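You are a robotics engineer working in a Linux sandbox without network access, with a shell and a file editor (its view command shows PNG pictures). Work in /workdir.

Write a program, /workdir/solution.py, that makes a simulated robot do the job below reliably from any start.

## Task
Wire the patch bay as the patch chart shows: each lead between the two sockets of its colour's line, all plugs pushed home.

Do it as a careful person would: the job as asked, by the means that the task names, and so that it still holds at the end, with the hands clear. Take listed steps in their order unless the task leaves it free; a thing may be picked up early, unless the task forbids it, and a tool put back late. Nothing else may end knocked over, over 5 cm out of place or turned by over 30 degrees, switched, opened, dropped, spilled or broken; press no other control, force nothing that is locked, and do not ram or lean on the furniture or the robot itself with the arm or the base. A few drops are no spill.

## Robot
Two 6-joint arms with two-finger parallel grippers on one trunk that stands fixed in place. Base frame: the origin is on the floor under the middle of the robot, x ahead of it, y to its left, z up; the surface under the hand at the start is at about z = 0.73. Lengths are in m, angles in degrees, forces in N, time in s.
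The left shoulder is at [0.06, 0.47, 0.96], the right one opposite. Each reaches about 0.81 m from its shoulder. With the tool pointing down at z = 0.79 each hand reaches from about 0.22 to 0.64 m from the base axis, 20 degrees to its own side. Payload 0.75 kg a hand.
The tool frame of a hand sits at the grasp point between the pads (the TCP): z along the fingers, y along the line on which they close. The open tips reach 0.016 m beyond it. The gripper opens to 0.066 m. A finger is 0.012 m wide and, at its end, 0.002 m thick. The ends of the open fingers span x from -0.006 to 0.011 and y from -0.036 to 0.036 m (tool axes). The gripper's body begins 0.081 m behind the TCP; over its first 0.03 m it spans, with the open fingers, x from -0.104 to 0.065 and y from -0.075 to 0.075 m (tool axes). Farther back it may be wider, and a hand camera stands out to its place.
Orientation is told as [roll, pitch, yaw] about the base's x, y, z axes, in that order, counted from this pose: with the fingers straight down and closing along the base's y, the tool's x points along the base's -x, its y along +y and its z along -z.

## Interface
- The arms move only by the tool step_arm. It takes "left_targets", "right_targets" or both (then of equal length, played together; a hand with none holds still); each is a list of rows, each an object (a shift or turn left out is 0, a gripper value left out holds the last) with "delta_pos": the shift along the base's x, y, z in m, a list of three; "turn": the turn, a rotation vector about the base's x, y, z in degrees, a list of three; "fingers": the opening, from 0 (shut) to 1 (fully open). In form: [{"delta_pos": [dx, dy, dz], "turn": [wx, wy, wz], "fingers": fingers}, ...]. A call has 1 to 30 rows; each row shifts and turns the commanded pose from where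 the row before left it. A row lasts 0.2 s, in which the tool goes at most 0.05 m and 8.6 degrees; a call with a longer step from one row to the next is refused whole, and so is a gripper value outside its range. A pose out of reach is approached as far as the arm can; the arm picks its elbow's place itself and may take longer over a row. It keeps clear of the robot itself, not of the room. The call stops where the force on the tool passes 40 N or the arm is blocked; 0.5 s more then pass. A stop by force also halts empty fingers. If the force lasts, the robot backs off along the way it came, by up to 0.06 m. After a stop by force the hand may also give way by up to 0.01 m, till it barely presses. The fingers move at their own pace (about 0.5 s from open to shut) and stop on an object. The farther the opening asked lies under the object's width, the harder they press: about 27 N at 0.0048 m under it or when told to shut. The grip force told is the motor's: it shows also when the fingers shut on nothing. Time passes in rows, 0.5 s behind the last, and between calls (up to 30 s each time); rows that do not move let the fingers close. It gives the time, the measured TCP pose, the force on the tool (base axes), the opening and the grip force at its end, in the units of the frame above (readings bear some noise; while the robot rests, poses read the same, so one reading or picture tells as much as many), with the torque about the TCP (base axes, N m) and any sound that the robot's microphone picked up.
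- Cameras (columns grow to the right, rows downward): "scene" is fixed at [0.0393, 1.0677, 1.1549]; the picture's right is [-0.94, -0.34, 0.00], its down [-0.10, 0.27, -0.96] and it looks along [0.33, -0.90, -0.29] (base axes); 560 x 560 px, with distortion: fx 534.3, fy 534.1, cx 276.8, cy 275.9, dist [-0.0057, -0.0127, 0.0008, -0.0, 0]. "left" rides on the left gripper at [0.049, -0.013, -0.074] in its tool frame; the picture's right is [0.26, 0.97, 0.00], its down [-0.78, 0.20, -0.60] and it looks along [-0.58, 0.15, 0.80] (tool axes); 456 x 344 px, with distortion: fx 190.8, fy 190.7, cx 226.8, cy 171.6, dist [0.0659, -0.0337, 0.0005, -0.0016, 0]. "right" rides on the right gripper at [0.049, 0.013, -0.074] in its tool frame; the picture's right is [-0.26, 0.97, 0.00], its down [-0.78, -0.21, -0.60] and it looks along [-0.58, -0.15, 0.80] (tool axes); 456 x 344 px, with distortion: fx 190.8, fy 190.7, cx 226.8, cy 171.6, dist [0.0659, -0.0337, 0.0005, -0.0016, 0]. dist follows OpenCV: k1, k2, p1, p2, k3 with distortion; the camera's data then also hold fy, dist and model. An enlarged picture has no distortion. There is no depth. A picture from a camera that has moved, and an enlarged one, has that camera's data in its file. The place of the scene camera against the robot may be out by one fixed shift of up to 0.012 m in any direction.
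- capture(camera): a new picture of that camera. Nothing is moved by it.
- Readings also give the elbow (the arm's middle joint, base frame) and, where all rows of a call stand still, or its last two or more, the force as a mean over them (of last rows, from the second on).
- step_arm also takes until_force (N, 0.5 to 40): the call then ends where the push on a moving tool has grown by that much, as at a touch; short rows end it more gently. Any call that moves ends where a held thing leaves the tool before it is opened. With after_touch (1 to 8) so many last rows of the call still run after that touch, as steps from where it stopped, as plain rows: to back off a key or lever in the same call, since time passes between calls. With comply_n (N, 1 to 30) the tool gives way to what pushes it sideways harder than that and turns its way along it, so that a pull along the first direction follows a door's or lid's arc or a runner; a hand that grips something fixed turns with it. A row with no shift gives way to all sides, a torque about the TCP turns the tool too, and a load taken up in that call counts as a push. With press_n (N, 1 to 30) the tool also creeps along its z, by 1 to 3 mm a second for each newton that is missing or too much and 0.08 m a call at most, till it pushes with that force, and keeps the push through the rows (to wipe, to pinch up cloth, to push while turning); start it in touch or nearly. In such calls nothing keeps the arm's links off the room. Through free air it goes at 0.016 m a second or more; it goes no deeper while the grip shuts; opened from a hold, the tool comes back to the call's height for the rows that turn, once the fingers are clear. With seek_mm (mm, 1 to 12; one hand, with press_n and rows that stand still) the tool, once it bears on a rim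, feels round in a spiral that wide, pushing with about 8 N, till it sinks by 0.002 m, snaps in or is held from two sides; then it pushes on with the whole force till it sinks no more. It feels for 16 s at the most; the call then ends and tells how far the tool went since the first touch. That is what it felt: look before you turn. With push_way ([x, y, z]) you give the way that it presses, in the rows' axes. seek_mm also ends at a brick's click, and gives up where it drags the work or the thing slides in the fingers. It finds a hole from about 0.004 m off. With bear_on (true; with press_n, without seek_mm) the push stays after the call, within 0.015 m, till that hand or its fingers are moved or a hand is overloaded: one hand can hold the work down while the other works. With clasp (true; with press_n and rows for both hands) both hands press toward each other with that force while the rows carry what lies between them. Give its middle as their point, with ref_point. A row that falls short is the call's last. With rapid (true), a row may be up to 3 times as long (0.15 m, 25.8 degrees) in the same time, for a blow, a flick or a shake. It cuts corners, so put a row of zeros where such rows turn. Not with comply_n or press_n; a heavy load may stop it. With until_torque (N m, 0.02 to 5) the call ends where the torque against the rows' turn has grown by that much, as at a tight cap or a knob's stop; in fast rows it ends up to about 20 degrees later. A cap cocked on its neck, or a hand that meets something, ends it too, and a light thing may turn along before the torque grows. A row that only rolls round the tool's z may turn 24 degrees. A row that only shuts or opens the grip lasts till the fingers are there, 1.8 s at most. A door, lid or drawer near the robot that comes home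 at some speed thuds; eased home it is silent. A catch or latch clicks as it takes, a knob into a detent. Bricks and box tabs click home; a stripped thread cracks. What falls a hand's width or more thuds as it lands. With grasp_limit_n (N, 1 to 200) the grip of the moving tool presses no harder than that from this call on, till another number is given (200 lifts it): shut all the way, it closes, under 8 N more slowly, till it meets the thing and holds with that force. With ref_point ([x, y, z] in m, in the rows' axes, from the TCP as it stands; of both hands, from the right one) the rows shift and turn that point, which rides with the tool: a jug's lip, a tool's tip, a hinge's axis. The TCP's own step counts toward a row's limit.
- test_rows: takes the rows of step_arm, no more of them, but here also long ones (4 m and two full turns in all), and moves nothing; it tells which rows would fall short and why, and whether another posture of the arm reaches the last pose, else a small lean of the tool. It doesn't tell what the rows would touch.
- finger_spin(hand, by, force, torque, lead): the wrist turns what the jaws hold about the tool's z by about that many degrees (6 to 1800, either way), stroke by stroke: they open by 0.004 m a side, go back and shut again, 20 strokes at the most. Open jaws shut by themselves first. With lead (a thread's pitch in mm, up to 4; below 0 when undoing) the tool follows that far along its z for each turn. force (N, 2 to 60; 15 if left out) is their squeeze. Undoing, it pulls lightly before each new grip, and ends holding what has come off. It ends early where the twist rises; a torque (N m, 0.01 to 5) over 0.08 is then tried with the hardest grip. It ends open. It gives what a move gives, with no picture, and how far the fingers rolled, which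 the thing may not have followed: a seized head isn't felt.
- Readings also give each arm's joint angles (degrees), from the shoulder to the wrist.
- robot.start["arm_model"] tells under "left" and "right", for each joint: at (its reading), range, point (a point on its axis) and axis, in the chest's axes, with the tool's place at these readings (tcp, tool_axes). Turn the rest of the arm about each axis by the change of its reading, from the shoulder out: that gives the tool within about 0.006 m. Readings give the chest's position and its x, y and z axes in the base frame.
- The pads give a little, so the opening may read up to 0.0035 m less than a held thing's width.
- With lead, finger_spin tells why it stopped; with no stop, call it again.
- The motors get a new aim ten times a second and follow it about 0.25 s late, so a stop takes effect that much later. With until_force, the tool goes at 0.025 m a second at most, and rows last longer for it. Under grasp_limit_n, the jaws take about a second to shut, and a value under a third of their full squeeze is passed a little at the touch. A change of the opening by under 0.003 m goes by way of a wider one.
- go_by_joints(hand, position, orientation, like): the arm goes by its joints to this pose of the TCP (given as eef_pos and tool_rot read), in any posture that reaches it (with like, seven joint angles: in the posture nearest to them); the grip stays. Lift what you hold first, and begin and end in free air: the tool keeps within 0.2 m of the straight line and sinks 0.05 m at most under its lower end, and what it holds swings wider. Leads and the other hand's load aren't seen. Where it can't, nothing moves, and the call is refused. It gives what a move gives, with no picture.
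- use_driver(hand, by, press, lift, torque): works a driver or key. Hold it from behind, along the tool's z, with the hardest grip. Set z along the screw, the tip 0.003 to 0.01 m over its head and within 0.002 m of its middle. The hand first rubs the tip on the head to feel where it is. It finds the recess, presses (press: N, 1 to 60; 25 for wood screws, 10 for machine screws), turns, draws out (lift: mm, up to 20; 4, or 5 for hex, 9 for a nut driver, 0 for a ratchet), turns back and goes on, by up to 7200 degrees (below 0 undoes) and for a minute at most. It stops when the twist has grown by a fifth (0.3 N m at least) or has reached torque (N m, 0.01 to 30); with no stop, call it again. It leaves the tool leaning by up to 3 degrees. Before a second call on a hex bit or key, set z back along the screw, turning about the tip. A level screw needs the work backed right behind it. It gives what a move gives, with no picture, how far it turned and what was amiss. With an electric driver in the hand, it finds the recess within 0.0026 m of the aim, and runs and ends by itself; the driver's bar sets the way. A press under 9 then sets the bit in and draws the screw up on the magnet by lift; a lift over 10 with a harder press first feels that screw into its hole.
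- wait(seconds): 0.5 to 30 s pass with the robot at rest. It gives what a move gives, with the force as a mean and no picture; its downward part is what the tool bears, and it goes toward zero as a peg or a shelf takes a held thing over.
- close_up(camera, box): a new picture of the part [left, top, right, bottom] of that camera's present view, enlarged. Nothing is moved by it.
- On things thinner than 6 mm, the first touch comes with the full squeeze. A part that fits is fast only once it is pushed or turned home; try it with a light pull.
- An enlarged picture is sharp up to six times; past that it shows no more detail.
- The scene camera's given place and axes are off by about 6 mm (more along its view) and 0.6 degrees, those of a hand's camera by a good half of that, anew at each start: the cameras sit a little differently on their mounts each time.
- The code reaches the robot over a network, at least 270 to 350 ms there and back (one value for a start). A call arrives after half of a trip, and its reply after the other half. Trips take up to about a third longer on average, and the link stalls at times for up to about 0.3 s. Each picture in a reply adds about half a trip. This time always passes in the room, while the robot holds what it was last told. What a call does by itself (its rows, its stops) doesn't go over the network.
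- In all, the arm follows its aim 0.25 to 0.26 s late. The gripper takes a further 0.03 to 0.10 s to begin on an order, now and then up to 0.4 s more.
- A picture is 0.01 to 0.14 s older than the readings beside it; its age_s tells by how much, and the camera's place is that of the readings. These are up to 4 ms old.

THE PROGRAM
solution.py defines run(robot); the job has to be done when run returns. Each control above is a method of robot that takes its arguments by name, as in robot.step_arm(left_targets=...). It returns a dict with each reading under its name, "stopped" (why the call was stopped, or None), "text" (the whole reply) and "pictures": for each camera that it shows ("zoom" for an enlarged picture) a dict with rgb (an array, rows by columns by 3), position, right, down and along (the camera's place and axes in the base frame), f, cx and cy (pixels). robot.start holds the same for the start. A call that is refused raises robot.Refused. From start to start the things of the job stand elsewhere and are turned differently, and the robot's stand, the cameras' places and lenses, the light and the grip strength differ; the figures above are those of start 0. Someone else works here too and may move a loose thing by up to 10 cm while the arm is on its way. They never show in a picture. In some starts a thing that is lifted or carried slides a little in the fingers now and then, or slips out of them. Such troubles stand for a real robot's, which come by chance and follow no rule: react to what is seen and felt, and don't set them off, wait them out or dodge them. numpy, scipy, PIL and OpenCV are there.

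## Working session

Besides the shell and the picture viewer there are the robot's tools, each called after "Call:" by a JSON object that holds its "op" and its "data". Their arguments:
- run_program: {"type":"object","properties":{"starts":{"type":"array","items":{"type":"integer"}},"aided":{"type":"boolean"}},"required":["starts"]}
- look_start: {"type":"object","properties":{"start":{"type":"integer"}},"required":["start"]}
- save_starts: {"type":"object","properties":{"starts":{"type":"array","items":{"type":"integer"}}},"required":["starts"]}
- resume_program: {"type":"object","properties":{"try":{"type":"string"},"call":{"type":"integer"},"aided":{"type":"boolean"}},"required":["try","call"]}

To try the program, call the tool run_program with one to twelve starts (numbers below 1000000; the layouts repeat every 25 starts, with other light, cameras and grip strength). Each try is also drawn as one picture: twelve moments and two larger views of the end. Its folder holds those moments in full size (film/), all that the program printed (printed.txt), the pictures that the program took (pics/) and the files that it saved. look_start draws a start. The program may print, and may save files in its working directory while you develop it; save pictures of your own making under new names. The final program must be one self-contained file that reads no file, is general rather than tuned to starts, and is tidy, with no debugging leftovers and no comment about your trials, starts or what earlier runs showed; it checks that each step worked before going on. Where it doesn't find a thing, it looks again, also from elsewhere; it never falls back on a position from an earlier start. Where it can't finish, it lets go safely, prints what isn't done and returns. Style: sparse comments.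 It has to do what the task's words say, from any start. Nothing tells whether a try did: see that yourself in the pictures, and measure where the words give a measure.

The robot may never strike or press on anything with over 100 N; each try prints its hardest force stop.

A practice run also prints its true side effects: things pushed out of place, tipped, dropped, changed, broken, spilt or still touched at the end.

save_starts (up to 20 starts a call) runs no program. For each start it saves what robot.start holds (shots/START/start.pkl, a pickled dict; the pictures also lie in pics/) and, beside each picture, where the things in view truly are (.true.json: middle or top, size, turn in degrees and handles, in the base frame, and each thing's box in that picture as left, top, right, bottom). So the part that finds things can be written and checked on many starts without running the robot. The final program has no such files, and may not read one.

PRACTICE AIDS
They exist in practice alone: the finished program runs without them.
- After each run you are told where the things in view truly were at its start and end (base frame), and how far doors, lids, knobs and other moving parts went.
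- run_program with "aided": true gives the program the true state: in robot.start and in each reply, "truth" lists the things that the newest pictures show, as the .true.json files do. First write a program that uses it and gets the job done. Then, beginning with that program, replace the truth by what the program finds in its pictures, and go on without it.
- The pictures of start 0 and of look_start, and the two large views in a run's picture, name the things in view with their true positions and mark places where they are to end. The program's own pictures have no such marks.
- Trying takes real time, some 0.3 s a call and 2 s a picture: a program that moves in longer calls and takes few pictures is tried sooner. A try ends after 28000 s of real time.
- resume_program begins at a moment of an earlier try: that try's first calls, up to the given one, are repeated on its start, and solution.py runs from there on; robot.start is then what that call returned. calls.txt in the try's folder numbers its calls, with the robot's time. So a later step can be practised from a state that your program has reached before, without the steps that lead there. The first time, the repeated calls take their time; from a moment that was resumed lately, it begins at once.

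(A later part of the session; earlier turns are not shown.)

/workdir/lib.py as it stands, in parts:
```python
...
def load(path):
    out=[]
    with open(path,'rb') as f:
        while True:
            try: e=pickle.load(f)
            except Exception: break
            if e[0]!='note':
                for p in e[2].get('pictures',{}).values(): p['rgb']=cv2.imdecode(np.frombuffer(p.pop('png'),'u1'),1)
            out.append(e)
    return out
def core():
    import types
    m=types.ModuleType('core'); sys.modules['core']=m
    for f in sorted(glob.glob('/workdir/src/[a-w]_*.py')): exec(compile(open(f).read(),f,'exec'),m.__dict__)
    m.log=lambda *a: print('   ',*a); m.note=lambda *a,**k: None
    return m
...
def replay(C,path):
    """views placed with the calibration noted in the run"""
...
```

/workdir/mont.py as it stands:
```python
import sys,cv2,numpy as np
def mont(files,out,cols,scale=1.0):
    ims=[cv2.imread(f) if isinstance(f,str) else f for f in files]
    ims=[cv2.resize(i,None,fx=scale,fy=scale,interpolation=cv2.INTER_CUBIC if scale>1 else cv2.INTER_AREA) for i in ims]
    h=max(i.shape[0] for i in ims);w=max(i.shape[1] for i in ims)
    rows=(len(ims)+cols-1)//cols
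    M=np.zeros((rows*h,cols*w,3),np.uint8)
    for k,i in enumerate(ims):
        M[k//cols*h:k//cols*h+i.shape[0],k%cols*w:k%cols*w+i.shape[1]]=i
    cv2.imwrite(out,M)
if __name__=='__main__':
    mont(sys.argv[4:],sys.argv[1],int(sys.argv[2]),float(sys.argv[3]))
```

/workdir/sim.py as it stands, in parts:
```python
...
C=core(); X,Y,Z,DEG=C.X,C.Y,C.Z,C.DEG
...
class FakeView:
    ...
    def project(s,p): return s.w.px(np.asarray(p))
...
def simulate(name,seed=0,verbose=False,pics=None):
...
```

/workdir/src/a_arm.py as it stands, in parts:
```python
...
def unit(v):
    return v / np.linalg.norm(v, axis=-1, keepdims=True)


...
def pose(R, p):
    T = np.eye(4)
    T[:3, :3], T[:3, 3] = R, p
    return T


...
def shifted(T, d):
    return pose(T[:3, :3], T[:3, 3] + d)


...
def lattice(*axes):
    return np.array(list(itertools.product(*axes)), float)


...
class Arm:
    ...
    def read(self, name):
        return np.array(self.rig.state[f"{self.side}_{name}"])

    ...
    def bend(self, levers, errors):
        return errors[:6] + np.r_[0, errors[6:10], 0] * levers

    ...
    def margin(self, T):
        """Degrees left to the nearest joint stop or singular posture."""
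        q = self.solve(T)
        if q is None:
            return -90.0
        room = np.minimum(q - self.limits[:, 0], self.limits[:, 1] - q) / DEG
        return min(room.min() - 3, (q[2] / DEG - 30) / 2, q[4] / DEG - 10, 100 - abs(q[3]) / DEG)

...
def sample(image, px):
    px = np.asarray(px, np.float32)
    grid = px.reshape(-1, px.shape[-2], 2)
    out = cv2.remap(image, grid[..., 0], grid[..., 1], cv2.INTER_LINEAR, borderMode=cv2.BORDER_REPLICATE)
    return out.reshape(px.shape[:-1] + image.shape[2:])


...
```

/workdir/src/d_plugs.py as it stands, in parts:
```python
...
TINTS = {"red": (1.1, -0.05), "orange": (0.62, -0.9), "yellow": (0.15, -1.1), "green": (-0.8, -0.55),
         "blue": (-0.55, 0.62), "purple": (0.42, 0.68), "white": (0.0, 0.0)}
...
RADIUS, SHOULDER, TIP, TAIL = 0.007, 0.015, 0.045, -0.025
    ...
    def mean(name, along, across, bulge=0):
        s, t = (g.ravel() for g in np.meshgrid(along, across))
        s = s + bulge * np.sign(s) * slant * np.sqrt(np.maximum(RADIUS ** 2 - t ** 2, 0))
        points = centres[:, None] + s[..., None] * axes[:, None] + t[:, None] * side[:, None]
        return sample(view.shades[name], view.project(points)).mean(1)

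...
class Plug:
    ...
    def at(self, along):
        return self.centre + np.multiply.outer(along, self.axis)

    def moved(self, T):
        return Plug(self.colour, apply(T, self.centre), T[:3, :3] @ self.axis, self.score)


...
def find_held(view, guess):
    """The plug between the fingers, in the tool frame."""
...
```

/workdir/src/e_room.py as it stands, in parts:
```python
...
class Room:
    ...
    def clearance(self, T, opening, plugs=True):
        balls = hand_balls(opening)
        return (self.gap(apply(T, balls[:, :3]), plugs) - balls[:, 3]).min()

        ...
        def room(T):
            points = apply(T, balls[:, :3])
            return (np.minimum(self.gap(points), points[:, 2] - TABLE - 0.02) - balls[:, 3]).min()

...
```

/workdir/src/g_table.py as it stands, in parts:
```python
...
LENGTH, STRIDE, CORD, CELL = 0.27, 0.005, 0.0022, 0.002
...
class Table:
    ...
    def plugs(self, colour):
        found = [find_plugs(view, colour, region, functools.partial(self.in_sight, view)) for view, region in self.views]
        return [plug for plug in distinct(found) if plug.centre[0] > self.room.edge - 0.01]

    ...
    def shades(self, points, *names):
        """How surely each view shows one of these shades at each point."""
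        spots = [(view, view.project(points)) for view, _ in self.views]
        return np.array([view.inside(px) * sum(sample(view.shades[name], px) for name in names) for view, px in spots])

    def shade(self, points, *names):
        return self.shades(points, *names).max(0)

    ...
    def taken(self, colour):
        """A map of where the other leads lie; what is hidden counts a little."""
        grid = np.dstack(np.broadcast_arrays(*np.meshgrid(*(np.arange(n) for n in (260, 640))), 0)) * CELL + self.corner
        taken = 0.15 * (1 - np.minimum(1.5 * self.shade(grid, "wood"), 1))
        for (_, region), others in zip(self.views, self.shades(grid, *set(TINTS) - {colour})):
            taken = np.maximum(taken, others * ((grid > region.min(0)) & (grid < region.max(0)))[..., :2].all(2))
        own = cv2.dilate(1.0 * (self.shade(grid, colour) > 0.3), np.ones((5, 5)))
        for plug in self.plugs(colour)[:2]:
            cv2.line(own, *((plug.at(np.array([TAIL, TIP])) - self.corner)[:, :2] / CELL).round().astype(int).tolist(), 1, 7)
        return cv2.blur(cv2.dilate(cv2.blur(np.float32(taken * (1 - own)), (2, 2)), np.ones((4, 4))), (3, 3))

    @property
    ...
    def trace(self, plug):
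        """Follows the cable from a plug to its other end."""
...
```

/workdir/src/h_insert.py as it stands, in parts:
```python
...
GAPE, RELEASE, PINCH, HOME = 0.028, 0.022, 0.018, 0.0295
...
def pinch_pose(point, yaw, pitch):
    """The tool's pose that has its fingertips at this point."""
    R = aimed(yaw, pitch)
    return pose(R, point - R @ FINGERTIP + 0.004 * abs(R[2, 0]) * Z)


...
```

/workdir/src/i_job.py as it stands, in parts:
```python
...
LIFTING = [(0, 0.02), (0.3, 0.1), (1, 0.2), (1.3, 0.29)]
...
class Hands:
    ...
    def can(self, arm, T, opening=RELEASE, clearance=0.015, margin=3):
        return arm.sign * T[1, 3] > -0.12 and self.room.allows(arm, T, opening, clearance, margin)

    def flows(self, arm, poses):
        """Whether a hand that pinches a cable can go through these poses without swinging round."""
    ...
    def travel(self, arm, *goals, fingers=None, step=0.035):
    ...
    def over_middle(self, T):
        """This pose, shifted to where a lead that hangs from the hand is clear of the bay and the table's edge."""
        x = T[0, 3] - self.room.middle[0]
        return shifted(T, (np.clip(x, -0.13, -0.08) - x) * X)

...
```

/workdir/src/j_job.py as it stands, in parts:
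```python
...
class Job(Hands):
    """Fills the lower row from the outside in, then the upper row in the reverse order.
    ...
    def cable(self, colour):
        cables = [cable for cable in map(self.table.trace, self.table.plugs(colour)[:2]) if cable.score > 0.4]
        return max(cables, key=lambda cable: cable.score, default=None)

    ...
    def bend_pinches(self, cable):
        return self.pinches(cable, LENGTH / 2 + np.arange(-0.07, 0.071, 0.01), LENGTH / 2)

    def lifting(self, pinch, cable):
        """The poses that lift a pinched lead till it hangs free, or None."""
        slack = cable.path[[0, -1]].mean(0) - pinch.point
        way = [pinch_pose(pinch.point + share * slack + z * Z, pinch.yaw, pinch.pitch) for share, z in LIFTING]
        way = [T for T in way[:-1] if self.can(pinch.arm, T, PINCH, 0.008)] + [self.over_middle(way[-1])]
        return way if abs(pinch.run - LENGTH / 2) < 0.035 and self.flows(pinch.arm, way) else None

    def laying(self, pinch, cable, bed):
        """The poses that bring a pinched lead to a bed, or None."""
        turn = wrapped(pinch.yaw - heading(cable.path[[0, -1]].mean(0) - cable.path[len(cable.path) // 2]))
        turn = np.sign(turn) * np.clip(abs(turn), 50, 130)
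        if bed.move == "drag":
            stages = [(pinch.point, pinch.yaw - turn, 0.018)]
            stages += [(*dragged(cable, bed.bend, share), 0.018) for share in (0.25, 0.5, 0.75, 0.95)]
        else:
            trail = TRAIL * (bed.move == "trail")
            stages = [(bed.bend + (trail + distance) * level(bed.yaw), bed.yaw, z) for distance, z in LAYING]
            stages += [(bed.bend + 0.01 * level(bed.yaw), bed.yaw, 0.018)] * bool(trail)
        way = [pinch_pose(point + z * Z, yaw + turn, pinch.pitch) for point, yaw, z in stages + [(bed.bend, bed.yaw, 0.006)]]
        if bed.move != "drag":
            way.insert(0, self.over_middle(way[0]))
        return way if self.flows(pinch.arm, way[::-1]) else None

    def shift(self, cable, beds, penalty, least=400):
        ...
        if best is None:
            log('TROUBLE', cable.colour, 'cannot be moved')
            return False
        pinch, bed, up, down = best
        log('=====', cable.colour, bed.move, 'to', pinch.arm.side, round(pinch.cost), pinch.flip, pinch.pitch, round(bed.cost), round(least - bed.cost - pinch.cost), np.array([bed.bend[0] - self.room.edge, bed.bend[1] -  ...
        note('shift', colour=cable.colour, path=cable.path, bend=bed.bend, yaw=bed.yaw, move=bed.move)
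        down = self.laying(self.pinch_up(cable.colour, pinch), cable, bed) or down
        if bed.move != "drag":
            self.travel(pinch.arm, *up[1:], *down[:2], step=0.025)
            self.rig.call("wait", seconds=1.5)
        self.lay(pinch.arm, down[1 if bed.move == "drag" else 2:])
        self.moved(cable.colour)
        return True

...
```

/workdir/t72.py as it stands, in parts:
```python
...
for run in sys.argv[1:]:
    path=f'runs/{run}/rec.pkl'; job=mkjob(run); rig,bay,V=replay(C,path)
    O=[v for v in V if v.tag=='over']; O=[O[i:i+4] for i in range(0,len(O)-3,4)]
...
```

View /workdir/v/a.png

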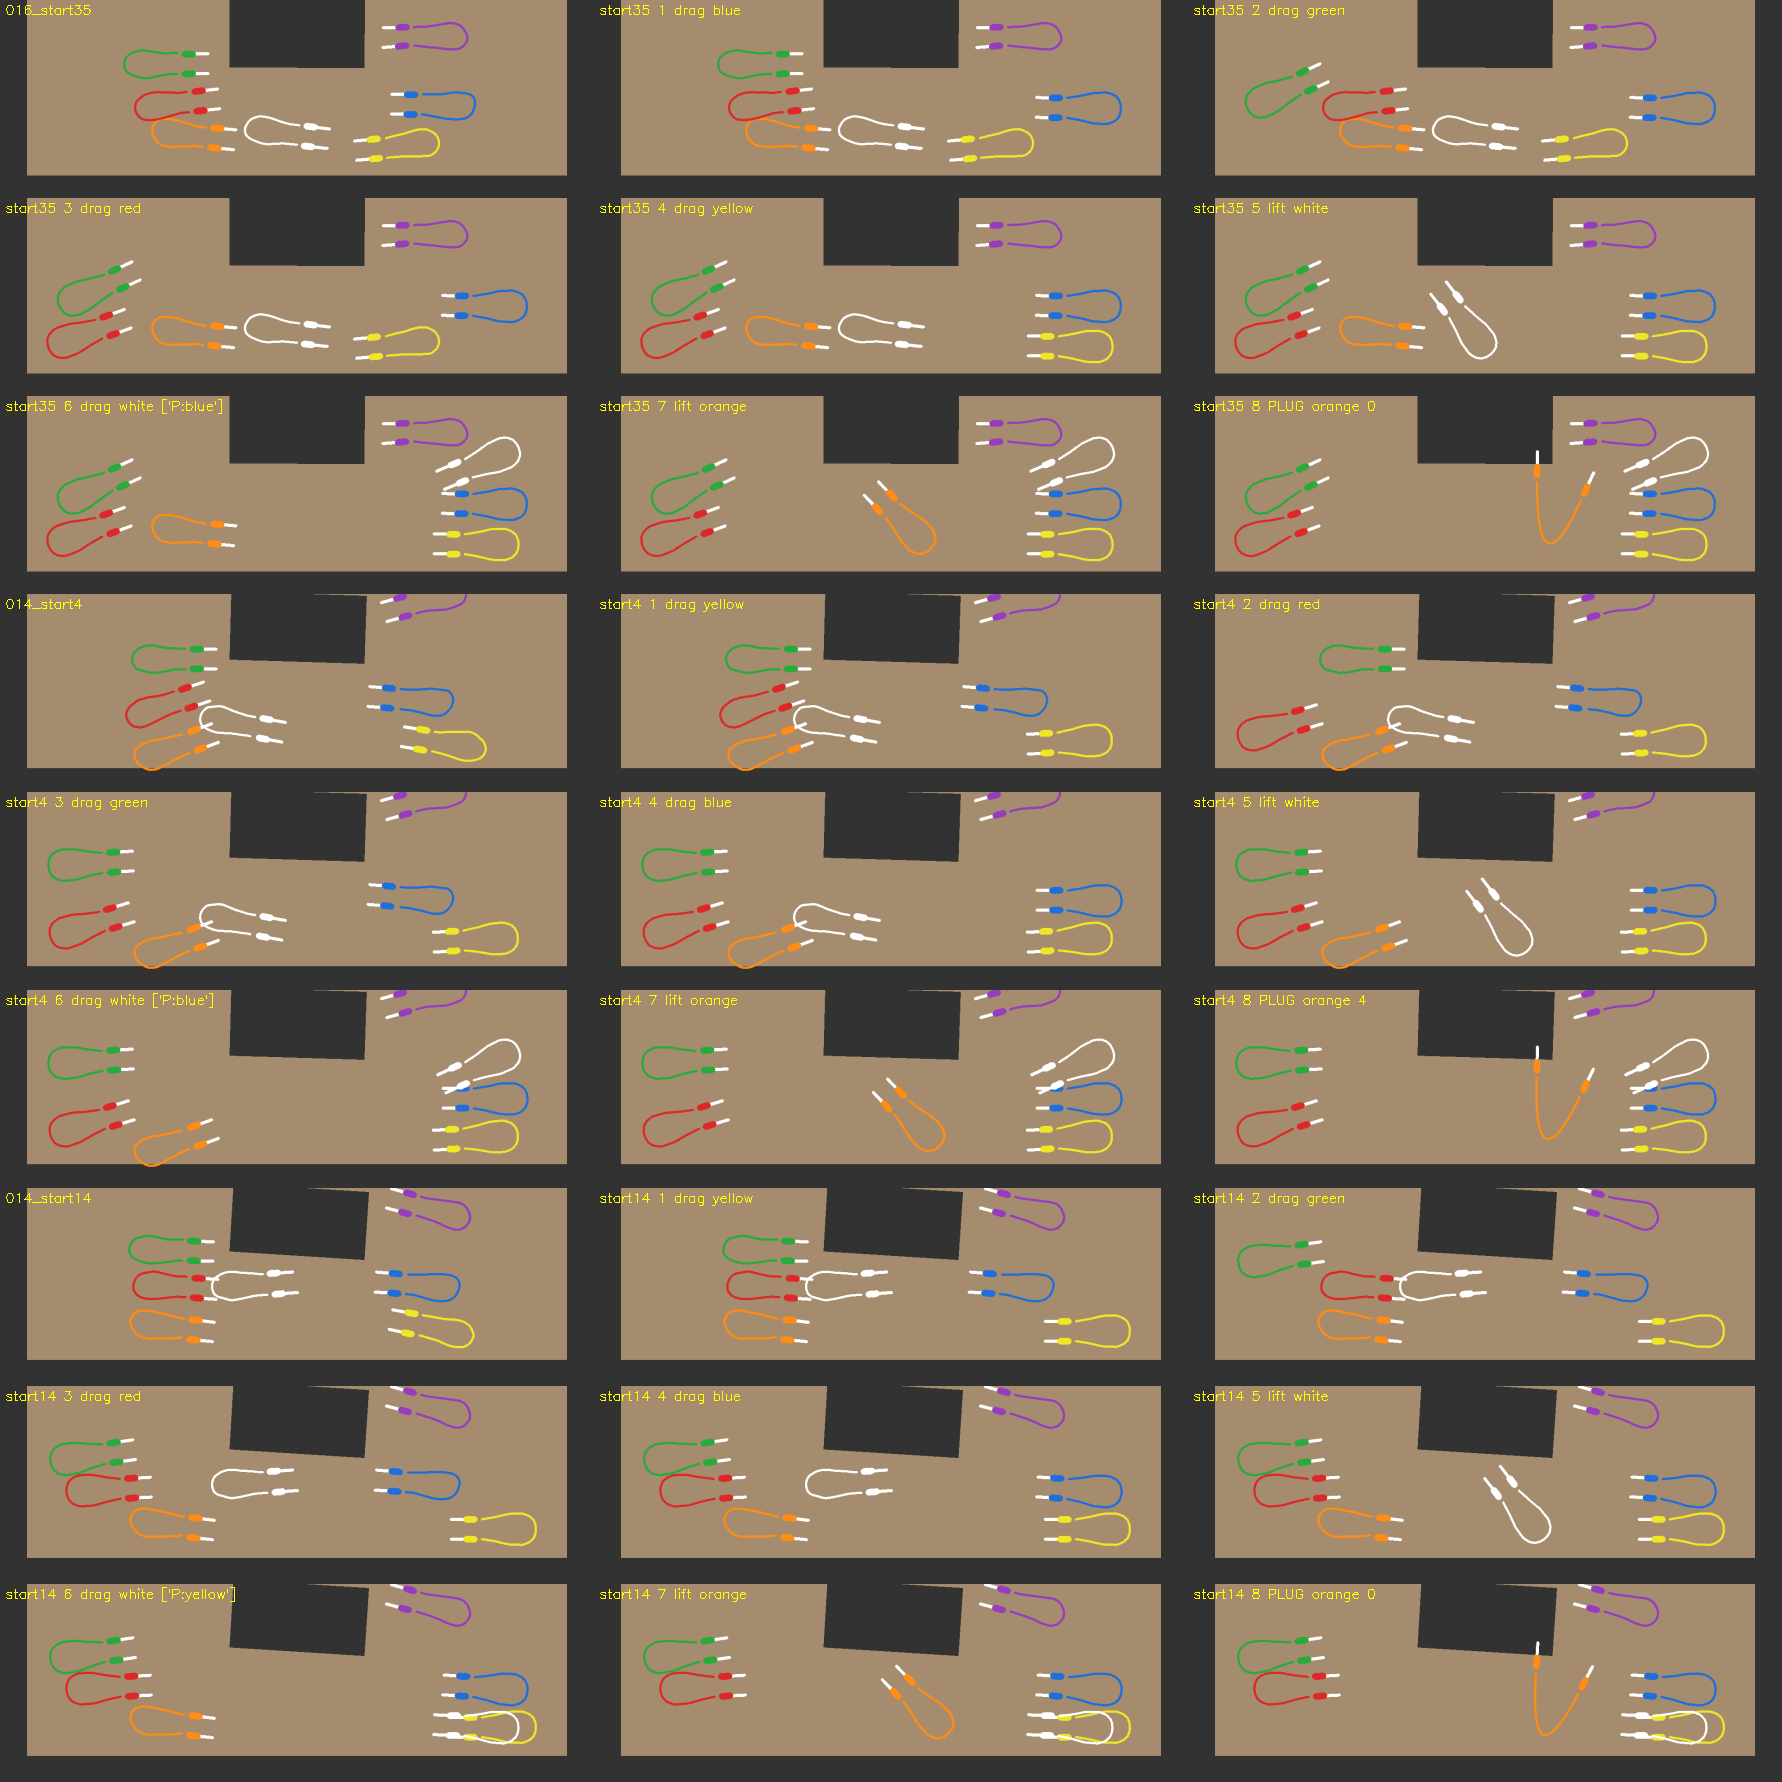

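```bash
cd /workdir && cat > t74.py <<'EOF'
from sim import *
class Stop(Exception): pass
orig=C.Job.shift
def shift(self,cable,beds,penalty,least=400):
    if cable.colour=='white' and any(b.move=='drag' for b in beds):
        beds=sorted(beds,key=lambda b:b.cost); seen=set()
        f=lambda b:(b.move,round(b.cost),round(b.bend[0]-self.room.edge,3),round(b.bend[1]-self.room.middle[1],2),round(b.yaw))
        print('bend',cable.path[27]); 
        right=[b for b in beds if b.bend[1]<0]
        print([f(b) for b in right[:6]])
        for p in self.bend_pinches(cable):
            k=p.arm,p.flip,p.pitch
            if k in seen or p.arm.sign>0: continue
            seen.add(k); up=self.lifting(p,cable)
            ok=next((b for b in right if b.move!='drag' and self.laying(p,cable,b)),None)
            print('  ',p.arm.side,round(p.cost),round(p.run,3),round(p.yaw),p.flip,p.pitch,'up',bool(up),ok and f(ok))
        raise Stop
    return orig(self,cable,beds,penalty,least)
C.Job.shift=shift
for n in sys.argv[1:]:
    try: simulate(n)
    except Stop: pass
EOF
python3 t74.py 016_start35 014_start4 014_start14
```

```text
bend [ 0.241 -0.002  0.732]
[('drag', 35, np.float64(0.325), np.float64(-0.55), 116), ('drag', 36, np.float64(0.32), np.float64(-0.55), 116), ('drag', 40, np.float64(0.315), np.float64(-0.53), 116), ('drag', 40, np.float64(0.33), np.float64(-0.55), 117), ('drag', 42, np.float64(0.315), np.float64(-0.55), 115), ('drag', 44, np.float64(0.32), np.float64(-0.53), 116)]
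   right 5 0.135 -52 0 -15 up False ('lift', 135, np.float64(0.28), np.float64(-0.33), -105)
   right 5 0.135 128 180 15 up False ('lift', 74, np.float64(0.235), np.float64(-0.33), -90)
   right 8 0.145 -38 0 0 up False ('lift', 151, np.float64(0.175), np.float64(-0.31), -60)
   right 9 0.135 128 180 30 up False ('lift', 75, np.float64(0.235), np.float64(-0.31), -90)
   right 24 0.165 182 180 0 up False ('lift', 55, np.float64(0.235), np.float64(-0.49), 90)
   right 37 0.175 17 0 15 up False ('trail', 45, np.float64(0.235), np.float64(-0.49), 90)
   right 49 0.185 30 0 30 up False ('lift', 165, np.float64(0.185), np.float64(-0.33), -90)
   right 61 0.205 221 180 -15 up False ('lift', 74, np.float64(0.235), np.float64(-0.35), -90)
bend [ 0.289 -0.025  0.732]
[('drag', 39, np.float64(0.32), np.float64(-0.49), 122), ('drag', 39, np.float64(0.33), np.float64(-0.51), 122), ('drag', 39, np.float64(0.335), np.float64(-0.51), 123), ('drag', 39, np.float64(0.325), np.float64(-0.51), 122), ('drag', 40, np.float64(0.345), np.float64(-0.53), 123), ('drag', 40, np.float64(0.34), np.float64(-0.53), 122)]
   right 0 0.135 -52 0 0 up False ('lift', 129, np.float64(0.265), np.float64(-0.33), -105)
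   right 0 0.135 128 180 0 up False ('lift', 122, np.float64(0.2), np.float64(-0.49), 75)
   right 5 0.135 -52 0 15 up False ('trail', 45, np.float64(0.235), np.float64(-0.49), 90)
   right 5 0.135 -52 0 -15 up False ('lift', 92, np.float64(0.27), np.float64(-0.35), -105)
   right 5 0.135 128 180 15 up False ('lift', 73, np.float64(0.235), np.float64(-0.33), -90)
   right 5 0.135 128 180 -15 up False ('lift', 74, np.float64(0.23), np.float64(-0.51), 75)
   right 9 0.135 -52 0 30 up False ('lift', 74, np.float64(0.23), np.float64(-0.49), 75)
   right 9 0.135 128 180 30 up False ('lift', 73, np.float64(0.235), np.float64(-0.33), -90)
bend [ 0.234 -0.068  0.732]
[('drag', 45, np.float64(0.325), np.float64(-0.55), 121), ('drag', 45, np.float64(0.32), np.float64(-0.55), 120), ('trail', 45, np.float64(0.235), np.float64(-0.51), 90), ('trail', 45, np.float64(0.235), np.float64(-0.49), 90), ('drag', 45, np.float64(0.33), np.float64(-0.55), 121), ('trail', 46, np.float64(0.235), np.float64(-0.53), 90)]
   right 5 0.135 -52 0 -15 up False ('lift', 74, np.float64(0.235), np.float64(-0.31), -90)
   right 5 0.135 128 180 15 up False ('lift', 73, np.float64(0.235), np.float64(-0.33), -90)
   right 9 0.135 128 180 30 up False ('lift', 73, np.float64(0.235), np.float64(-0.33), -90)
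   right 16 0.155 -19 0 0 up False ('lift', 133, np.float64(0.205), np.float64(-0.31), -75)
   right 32 0.175 197 180 0 up False ('lift', 129, np.float64(0.07), np.float64(-0.33), 15)
   right 45 0.185 30 0 15 up False ('trail', 45, np.float64(0.235), np.float64(-0.49), 90)
   right 45 0.085 45 180 -15 up False ('trail', 45, np.float64(0.235), np.float64(-0.51), 90)
```

```bash
cd /workdir && cat > t75.py <<'EOF'
from sim import *
class Stop(Exception): pass
orig=C.Job.shift
def shift(self,cable,beds,penalty,least=400):
    if cable.colour=='white' and any(b.move=='drag' for b in beds):
        seen=set()
        for p in self.bend_pinches(cable):
            k=p.arm,p.flip,p.pitch
            if k in seen or p.arm.sign>0 or p.cost>20: continue
            seen.add(k)
            slack = cable.path[[0, -1]].mean(0) - p.point
            way = [C.pinch_pose(p.point + share * slack + z * Z, p.yaw, p.pitch) for share, z in C.LIFTING]; way[-1]=self.over_middle(way[-1])
            print('  ',round(p.yaw),p.flip,p.pitch,[(T[:3,3].round(2).tolist(),round(p.arm.margin(T)),round(self.room.clearance(T,C.PINCH),2)) for T in way[1:]], [round(p.arm.margin(C.shifted(way[-1],-d*Y))) for d in (0.05,0.1,0.15,0.2)])
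        raise Stop
    return orig(self,cable,beds,penalty,least)
C.Job.shift=shift
for n in sys.argv[1:]:
    try: simulate(n)
    except Stop: pass
EOF
python3 t75.py 016_start35 014_start4 014_start14 | sed 's/np.float64//g'
```

```text
   -52 0 -15 [([0.27, 0.01, 0.85], 23, (0.08)), ([0.34, 0.07, 0.95], -90, (0.09)), ([0.36, 0.09, 1.04], -90, (0.08))] [-90, 0, 12, 19]
   128 180 15 [([0.27, 0.02, 0.85], 22, (0.08)), ([0.34, 0.07, 0.95], -90, (0.11)), ([0.36, 0.09, 1.04], -90, (0.09))] [-90, -2, 11, 18]
   -38 0 0 [([0.28, 0.01, 0.85], 18, (0.09)), ([0.34, 0.07, 0.95], -90, (0.1)), ([0.36, 0.09, 1.04], -90, (0.08))] [-90, -90, 7, 16]
   128 180 30 [([0.27, 0.02, 0.85], 26, (0.09)), ([0.34, 0.07, 0.95], 2, (0.09)), ([0.36, 0.09, 1.04], -90, (0.07))] [-90, 7, 15, 21]
   -52 0 0 [([0.32, -0.01, 0.85], 18, (0.12)), ([0.39, 0.05, 0.95], -90, (0.12)), ([0.41, 0.07, 1.04], -90, (0.09))] [-90, -90, 2, 13]
   128 180 0 [([0.32, -0.0, 0.85], 18, (0.12)), ([0.38, 0.05, 0.95], -90, (0.13)), ([0.41, 0.07, 1.04], -90, (0.11))] [-90, -90, 2, 12]
   -52 0 15 [([0.32, -0.0, 0.85], 13, (0.1)), ([0.38, 0.05, 0.95], -90, (0.13)), ([0.41, 0.07, 1.04], -90, (0.12))] [-90, -90, -3, 11]
   -52 0 -15 [([0.32, -0.01, 0.85], 22, (0.11)), ([0.39, 0.04, 0.95], -90, (0.1)), ([0.41, 0.06, 1.04], -90, (0.08))] [-90, -90, 7, 15]
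   128 180 15 [([0.32, -0.0, 0.85], 22, (0.12)), ([0.38, 0.05, 0.95], -90, (0.12)), ([0.41, 0.07, 1.04], -90, (0.09))] [-90, -90, 6, 14]
   128 180 -15 [([0.31, 0.0, 0.85], 12, (0.1)), ([0.38, 0.05, 0.95], -90, (0.13)), ([0.41, 0.08, 1.04], -90, (0.12))] [-90, -90, -4, 11]
   -52 0 30 [([0.31, 0.0, 0.85], 5, (0.08)), ([0.38, 0.05, 0.95], -90, (0.13)), ([0.41, 0.07, 1.04], -90, (0.14))] [-90, -90, -90, 10]
   128 180 30 [([0.32, -0.01, 0.85], 25, (0.1)), ([0.39, 0.04, 0.95], -6, (0.1)), ([0.41, 0.07, 1.04], -90, (0.07))] [-90, -3, 9, 16]
   -52 0 -15 [([0.27, -0.05, 0.85], 32, (0.08)), ([0.33, -0.0, 0.95], 14, (0.09)), ([0.34, 0.02, 1.04], -90, (0.08))] [8, 17, 23, 27]
   128 180 15 [([0.26, -0.05, 0.85], 32, (0.08)), ([0.33, 0.0, 0.95], 13, (0.1)), ([0.34, 0.03, 1.04], -90, (0.09))] [7, 16, 22, 27]
   128 180 30 [([0.27, -0.05, 0.85], 34, (0.08)), ([0.33, 0.0, 0.95], 18, (0.08)), ([0.34, 0.02, 1.04], 2, (0.07))] [13, 20, 25, 29]
   -19 0 0 [([0.28, -0.06, 0.85], 29, (0.08)), ([0.33, 0.0, 0.95], 8, (0.08)), ([0.34, 0.03, 1.04], -90, (0.07))] [-2, 12, 20, 25]
```

```bash
cd /workdir && python3 - <<'EOF'
def sub(f,a,b,n=1):
    s=open(f).read(); assert s.count(a)>=1,(f,a); open(f,'w').write(s.replace(a,b,n))
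sub('src/j_job.py','''        slack = cable.path[[0, -1]].mean(0) - pinch.point
        way = [pinch_pose(pinch.point + share * slack + z * Z, pinch.yaw, pinch.pitch) for share, z in LIFTING]
        way = [T for T in way[:-1] if self.can(pinch.arm, T, PINCH, 0.008)] + [self.over_middle(way[-1])]
        return way if abs(pinch.run - LENGTH / 2) < 0.035 and self.flows(pinch.arm, way) else None
''','''        slack = cable.path[[0, -1]].mean(0) - pinch.point
        for lean in (0, 0.15, 0.3, 0.45, 0.6):
            up = Z + lean * pinch.arm.sign * Y
            way = [pinch_pose(pinch.point + share * slack + z * up, pinch.yaw, pinch.pitch) for share, z in LIFTING]
            way = [T for T in way[:-1] if self.can(pinch.arm, T, PINCH, 0.008)] + [self.over_middle(way[-1])]
            if abs(pinch.run - LENGTH / 2) < 0.035 and self.flows(pinch.arm, way):
                return way
        return None
''')
sub('src/j_job.py','''        way = [pinch_pose(point + z * Z, yaw + turn, pinch.pitch) for point, yaw, z in stages + [(bed.bend, bed.yaw, 0.006)]]
        if bed.move != "drag":
            way.insert(0, self.over_middle(way[0]))
        return way if self.flows(pinch.arm, way[::-1]) else None
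''','''        stages.append((bed.bend, bed.yaw, 0.006))
        for pitch in [pinch.pitch] + [pinch.pitch + 15] * (bed.move == "trail" and pinch.pitch < 15):
            way = [pinch_pose(point + z * Z, yaw + turn, pitch) for point, yaw, z in stages]
            if bed.move != "drag":
                way.insert(0, self.over_middle(way[0]))
            if self.flows(pinch.arm, way[::-1]):
                return way
        return None
''')
sub('src/j_job.py','''            self.travel(pinch.arm, *up[1:], *down[:2], step=0.025)''','''            self.travel(pinch.arm, *up[1:], *down[:2], step=0.025)''')
EOF
UPTO=1 python3 sim.py 35 14 4 25| cut -c1-170 | grep -v PLUG
```

```text
   lift red     covered green by red | ===== red lift to left 12 0 0 70 0 [0.135 0.51 ] -90 | 
   drag green     ===== green drag to left 0 180 0 24 0 [0.235 0.49 ] -93 | 
   drag yellow     ===== yellow drag to right 0 180 0 10 0 [ 0.065 -0.55 ] 92 | 
   drag blue     ===== blue drag to right 0 0 0 20 0 [ 0.15 -0.49] 90 | 
   lift white     ===== white lift to left 5 0 15 35 0 [ 0.04 -0.09] 45 | 
   drag white['P:yellow']     ===== white drag to right 5 0 -15 55 15 [ 0.07 -0.49] 91 | 
   lift orange     ===== orange lift to left 0 0 0 35 0 [ 0.04 -0.15] 45 | 
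016_start25 21 {'lift': 3, 'drag': 4, 'P': 1} 
   drag blue     ===== blue drag to right 0 0 0 23 0 [ 0.15 -0.51] 88 | 
   drag green     ===== green drag to left 0 180 0 55 0 [0.15 0.53] -66 | 
   drag red     ===== red drag to left 0 0 0 44 0 [0.055 0.55 ] -68 | 
   drag yellow     ===== yellow drag to right 0 0 0 4 0 [ 0.065 -0.49 ] 89 | 
   lift white     ===== white lift to left 0 0 0 35 0 [ 0.05 -0.07] 45 | 
   trail white     ===== white trail to right 8 0 0 45 0 [ 0.235 -0.49 ] 90 | 
   lift orange     ===== orange lift to left 0 0 0 35 0 [ 0.05 -0.09] 45 | 
016_start35 56 {'drag': 4, 'lift': 2, 'trail': 1} 
   drag yellow     ===== yellow drag to right 0 180 0 6 0 [ 0.065 -0.49 ] 92 | 
   drag red     ===== red drag to left 0 0 0 21 0 [0.065 0.55 ] -74 | 
   drag green     ===== green drag to left 5 0 15 29 0 [0.22 0.55] -85 | 
   drag blue     ===== blue drag to right 0 180 0 21 0 [ 0.15 -0.51] 89 | 
   lift white     ===== white lift to left 0 0 0 35 0 [ 0.04 -0.09] 45 | 
   trail white     ===== white trail to right 0 0 0 45 15 [ 0.235 -0.49 ] 90 | 
   lift orange     ===== orange lift to left 0 0 0 35 0 [ 0.04 -0.11] 45 | 
014_start4 30 {'drag': 4, 'lift': 2, 'trail': 1} 
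   drag yellow     ===== yellow drag to right 5 180 -15 5 0 [ 0.065 -0.53 ] 88 | 
   drag green     ===== green drag to left 8 0 0 50 0 [0.215 0.55 ] -83 | 
   drag red     ===== red drag to left 0 0 0 38 0 [0.145 0.51 ] -85 | 
   drag blue     ===== blue drag to right 0 0 0 25 0 [ 0.15 -0.51] 86 | 
   lift white     ===== white lift to left 0 0 0 35 0 [ 0.05 -0.13] 45 | 
   trail white     ===== white trail to right 16 0 0 45 0 [ 0.235 -0.49 ] 90 | 
   lift orange     ===== orange lift to left 0 180 0 35 0 [ 0.05 -0.13] 45 | 
014_start14 21 {'drag': 4, 'lift': 2, 'trail': 1} 
{'lift': 9, 'drag': 16, 'P': 1, 'trail': 3}
```

```bash
cd /workdir && python3 - <<'EOF'
def sub(f,a,b,n=1):
    s=open(f).read(); assert s.count(a)>=1,(f,a); open(f,'w').write(s.replace(a,b,n))
sub('src/g_table.py','''        for (_, region), others in zip(self.views, self.shades(grid, *set(TINTS) - {colour})):
            taken = np.maximum(taken, others * ((grid > region.min(0)) & (grid < region.max(0)))[..., :2].all(2))
        own = cv2.dilate(1.0 * (self.shade(grid, colour) > 0.3), np.ones((5, 5)))
        for plug in self.plugs(colour)[:2]:
            cv2.line(own, *((plug.at(np.array([TAIL, TIP])) - self.corner)[:, :2] / CELL).round().astype(int).tolist(), 1, 7)
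        return cv2.blur(cv2.dilate(cv2.blur(np.float32(taken * (1 - own)), (2, 2)), np.ones((4, 4))), (3, 3))
''','''        # Pins show as white.
        for (_, region), others in zip(self.views, self.shades(grid, *set(TINTS) - {colour} | {"white"})):
            taken = np.maximum(taken, others * ((grid > region.min(0)) & (grid < region.max(0)))[..., :2].all(2))
        for plug in self.plugs(colour)[:2]:
            for line, width in ((plug.at(np.array([TAIL, TIP])), 9), (self.trace(plug).path, 5)):
                cv2.polylines(taken, [np.int32((line - self.corner)[:, :2] / CELL + 0.5)], False, 0, width)
        return cv2.blur(cv2.dilate(cv2.blur(taken, (2, 2)), np.ones((4, 4))), (3, 3))
''')
EOF
cat t64.py | head -20
```

```text
from t47 import *
ims=[]
for spec in sys.argv[1:]:
    run,call,col=spec.split(':'); job=mkjob('014_start'+run,int(call))
    T=job.table.taken(col)
    im=cv2.applyColorMap((np.clip(T,0,1)*255).astype(np.uint8),cv2.COLORMAP_JET)[...,::-1]
    im=np.ascontiguousarray(im.transpose(1,0,2)[::-1,::-1]); im=cv2.resize(im,None,fx=1.5,fy=1.5)
    cv2.putText(im,spec,(5,20),0,0.7,(255,255,255),2); ims.append(im)
    for c in job.order:
        cable=job.cable(c)
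        if cable is None: continue
        tk=C.sample(job.table.taken(c),((cable.path[None]-job.table.corner)[...,:2]/C.CELL))[0]
        print(spec,c,round(tk.mean(),3),round(tk.max(),2),(tk>0.5).sum(), job.table.crossed(cable))
mont(ims,'v/a.png',2,1.0)
```

```bash
cd /workdir && sed -i "s/'014_start'+run/'016_start'+run/; s/^    for c in job.order:/    for c in []:/" t64.py && python3 t64.py 25:0:white 25:0:red 46:250:white 47:0:blue
cat > t76.py <<'EOF'
# foreign colour in front of a lifted plug
from lib import *
C=core(); C.log=lambda *a:None
for run in sys.argv[1:]:
    rig,bay,V=replay(C,f'runs/{run}/rec.pkl'); out=[]
    for v in V:
        if v.tag=='over': v.shades
        if v.tag=='lifted':
            g=C.Plug(**v.kw['held']); h=C.find_held(v,g)
            if h.score<0.5: continue
            p=h.moved(v.tool); side=C.unit(np.cross(p.axis,p.centre-v.pose[:3,3]))
            s,t=C.lattice(np.arange(-0.014,0.0141,0.001),np.arange(-0.005,0.0051,0.001)).T
            px=v.project(p.at(s)+t[:,None]*side)[None]
            f={c:float(C.sample(v.shades[c],px).mean()) for c in C.TINTS if c!=p.colour}
            c=max(f,key=f.get); out.append((round(f[c],2),v.n,p.colour,c))
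    print(run,len(out),sorted(out)[::-1][:4],flush=True)
EOF
(python3 t76.py runs/016_start{25,33,34,35,41} 2>&1 >/dev/null | head -0; python3 t76.py 016_start{25,33,34,35,41} 015_start{1,9,13,16} > /tmp/a.txt &  python3 t76.py 016_start{42,44,46,47,49} 014_start{0,2,4,6} > /tmp/b.txt; wait); cat /tmp/a.txt /tmp/b.txt
```

```text
016_start25 14 [(0.06, 591, 'red', 'white'), (0.01, 724, 'orange', 'purple'), (0.0, 691, 'yellow', 'red'), (0.0, 657, 'blue', 'red')]
016_start33 15 [(0.05, 354, 'purple', 'white'), (0.02, 571, 'red', 'white'), (0.0, 719, 'orange', 'red'), (0.0, 681, 'yellow', 'red')]
016_start34 15 [(0.01, 151, 'orange', 'red'), (0.0, 747, 'orange', 'red'), (0.0, 715, 'yellow', 'red'), (0.0, 679, 'blue', 'red')]
016_start35 16 [(0.06, 374, 'purple', 'white'), (0.05, 657, 'blue', 'purple'), (0.0, 730, 'orange', 'red'), (0.0, 697, 'yellow', 'red')]
016_start41 16 [(0.04, 369, 'purple', 'white'), (0.03, 477, 'green', 'white'), (0.03, 169, 'orange', 'white'), (0.02, 573, 'red', 'white')]
015_start1 1 [(0.0, 186, 'orange', 'red')]
015_start9 1 [(0.0, 168, 'orange', 'red')]
015_start13 1 [(0.0, 167, 'orange', 'red')]
015_start16 3 [(0.0, 218, 'yellow', 'red'), (0.0, 165, 'orange', 'red'), (0.0, 146, 'orange', 'red')]
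016_start42 15 [(0.22, 334, 'blue', 'white'), (0.02, 643, 'red', 'purple'), (0.01, 774, 'orange', 'red'), (0.0, 740, 'yellow', 'red')]
016_start44 17 [(0.37, 645, 'green', 'yellow'), (0.16, 1017, 'yellow', 'orange'), (0.04, 839, 'red', 'white'), (0.03, 680, 'green', 'yellow')]
016_start46 27 [(0.22, 1140, 'green', 'blue'), (0.21, 371, 'purple', 'white'), (0.11, 1118, 'blue', 'red'), (0.07, 999, 'blue', 'yellow')]bash: 11179 Killed                     python3 t76.py 016_start{42,44,46,47,49} 014_start{0,2,4,6} > /tmp/b.txt
```

View /workdir/v/a.png

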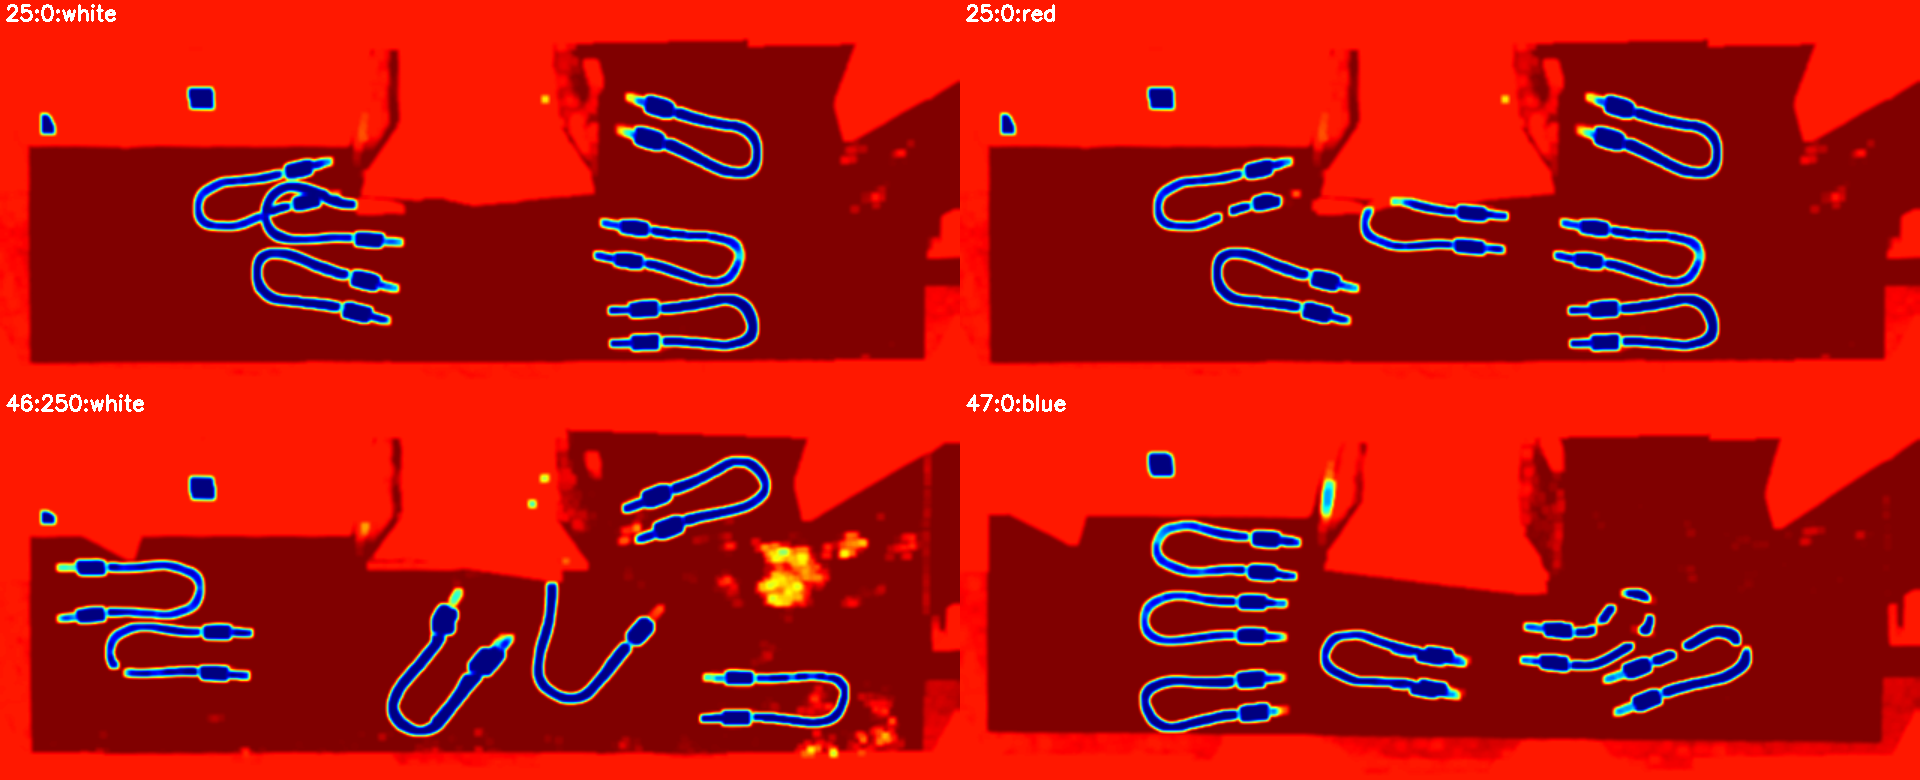

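```bash
cd /workdir && cat > t77.py <<'EOF'
from lib import *
from mont import mont
ims=[]
for spec in sys.argv[1:]:
    run,ns=spec.split(':'); ns=list(map(int,ns.split(','))); n=0
    for name,args,r in load(f'runs/{run}/rec.pkl')[1:]:
        if name=='note': continue
        n+=1
        if n in ns:
            im=(255*(list(r['pictures'].values())[0]['rgb'][:,:,::-1]/255.)**0.75).astype('u1').copy()
            cv2.putText(im,f'{run[4:]} {n}',(5,18),0,0.6,(0,255,255),2); ims.append(im)
mont(ims,'v/a.png',4,0.8)
EOF
python3 t77.py 016_start42:334 016_start44:1017,680 016_start46:1140,371,1118,999 016_start25:591
```

```text
(no output)
```

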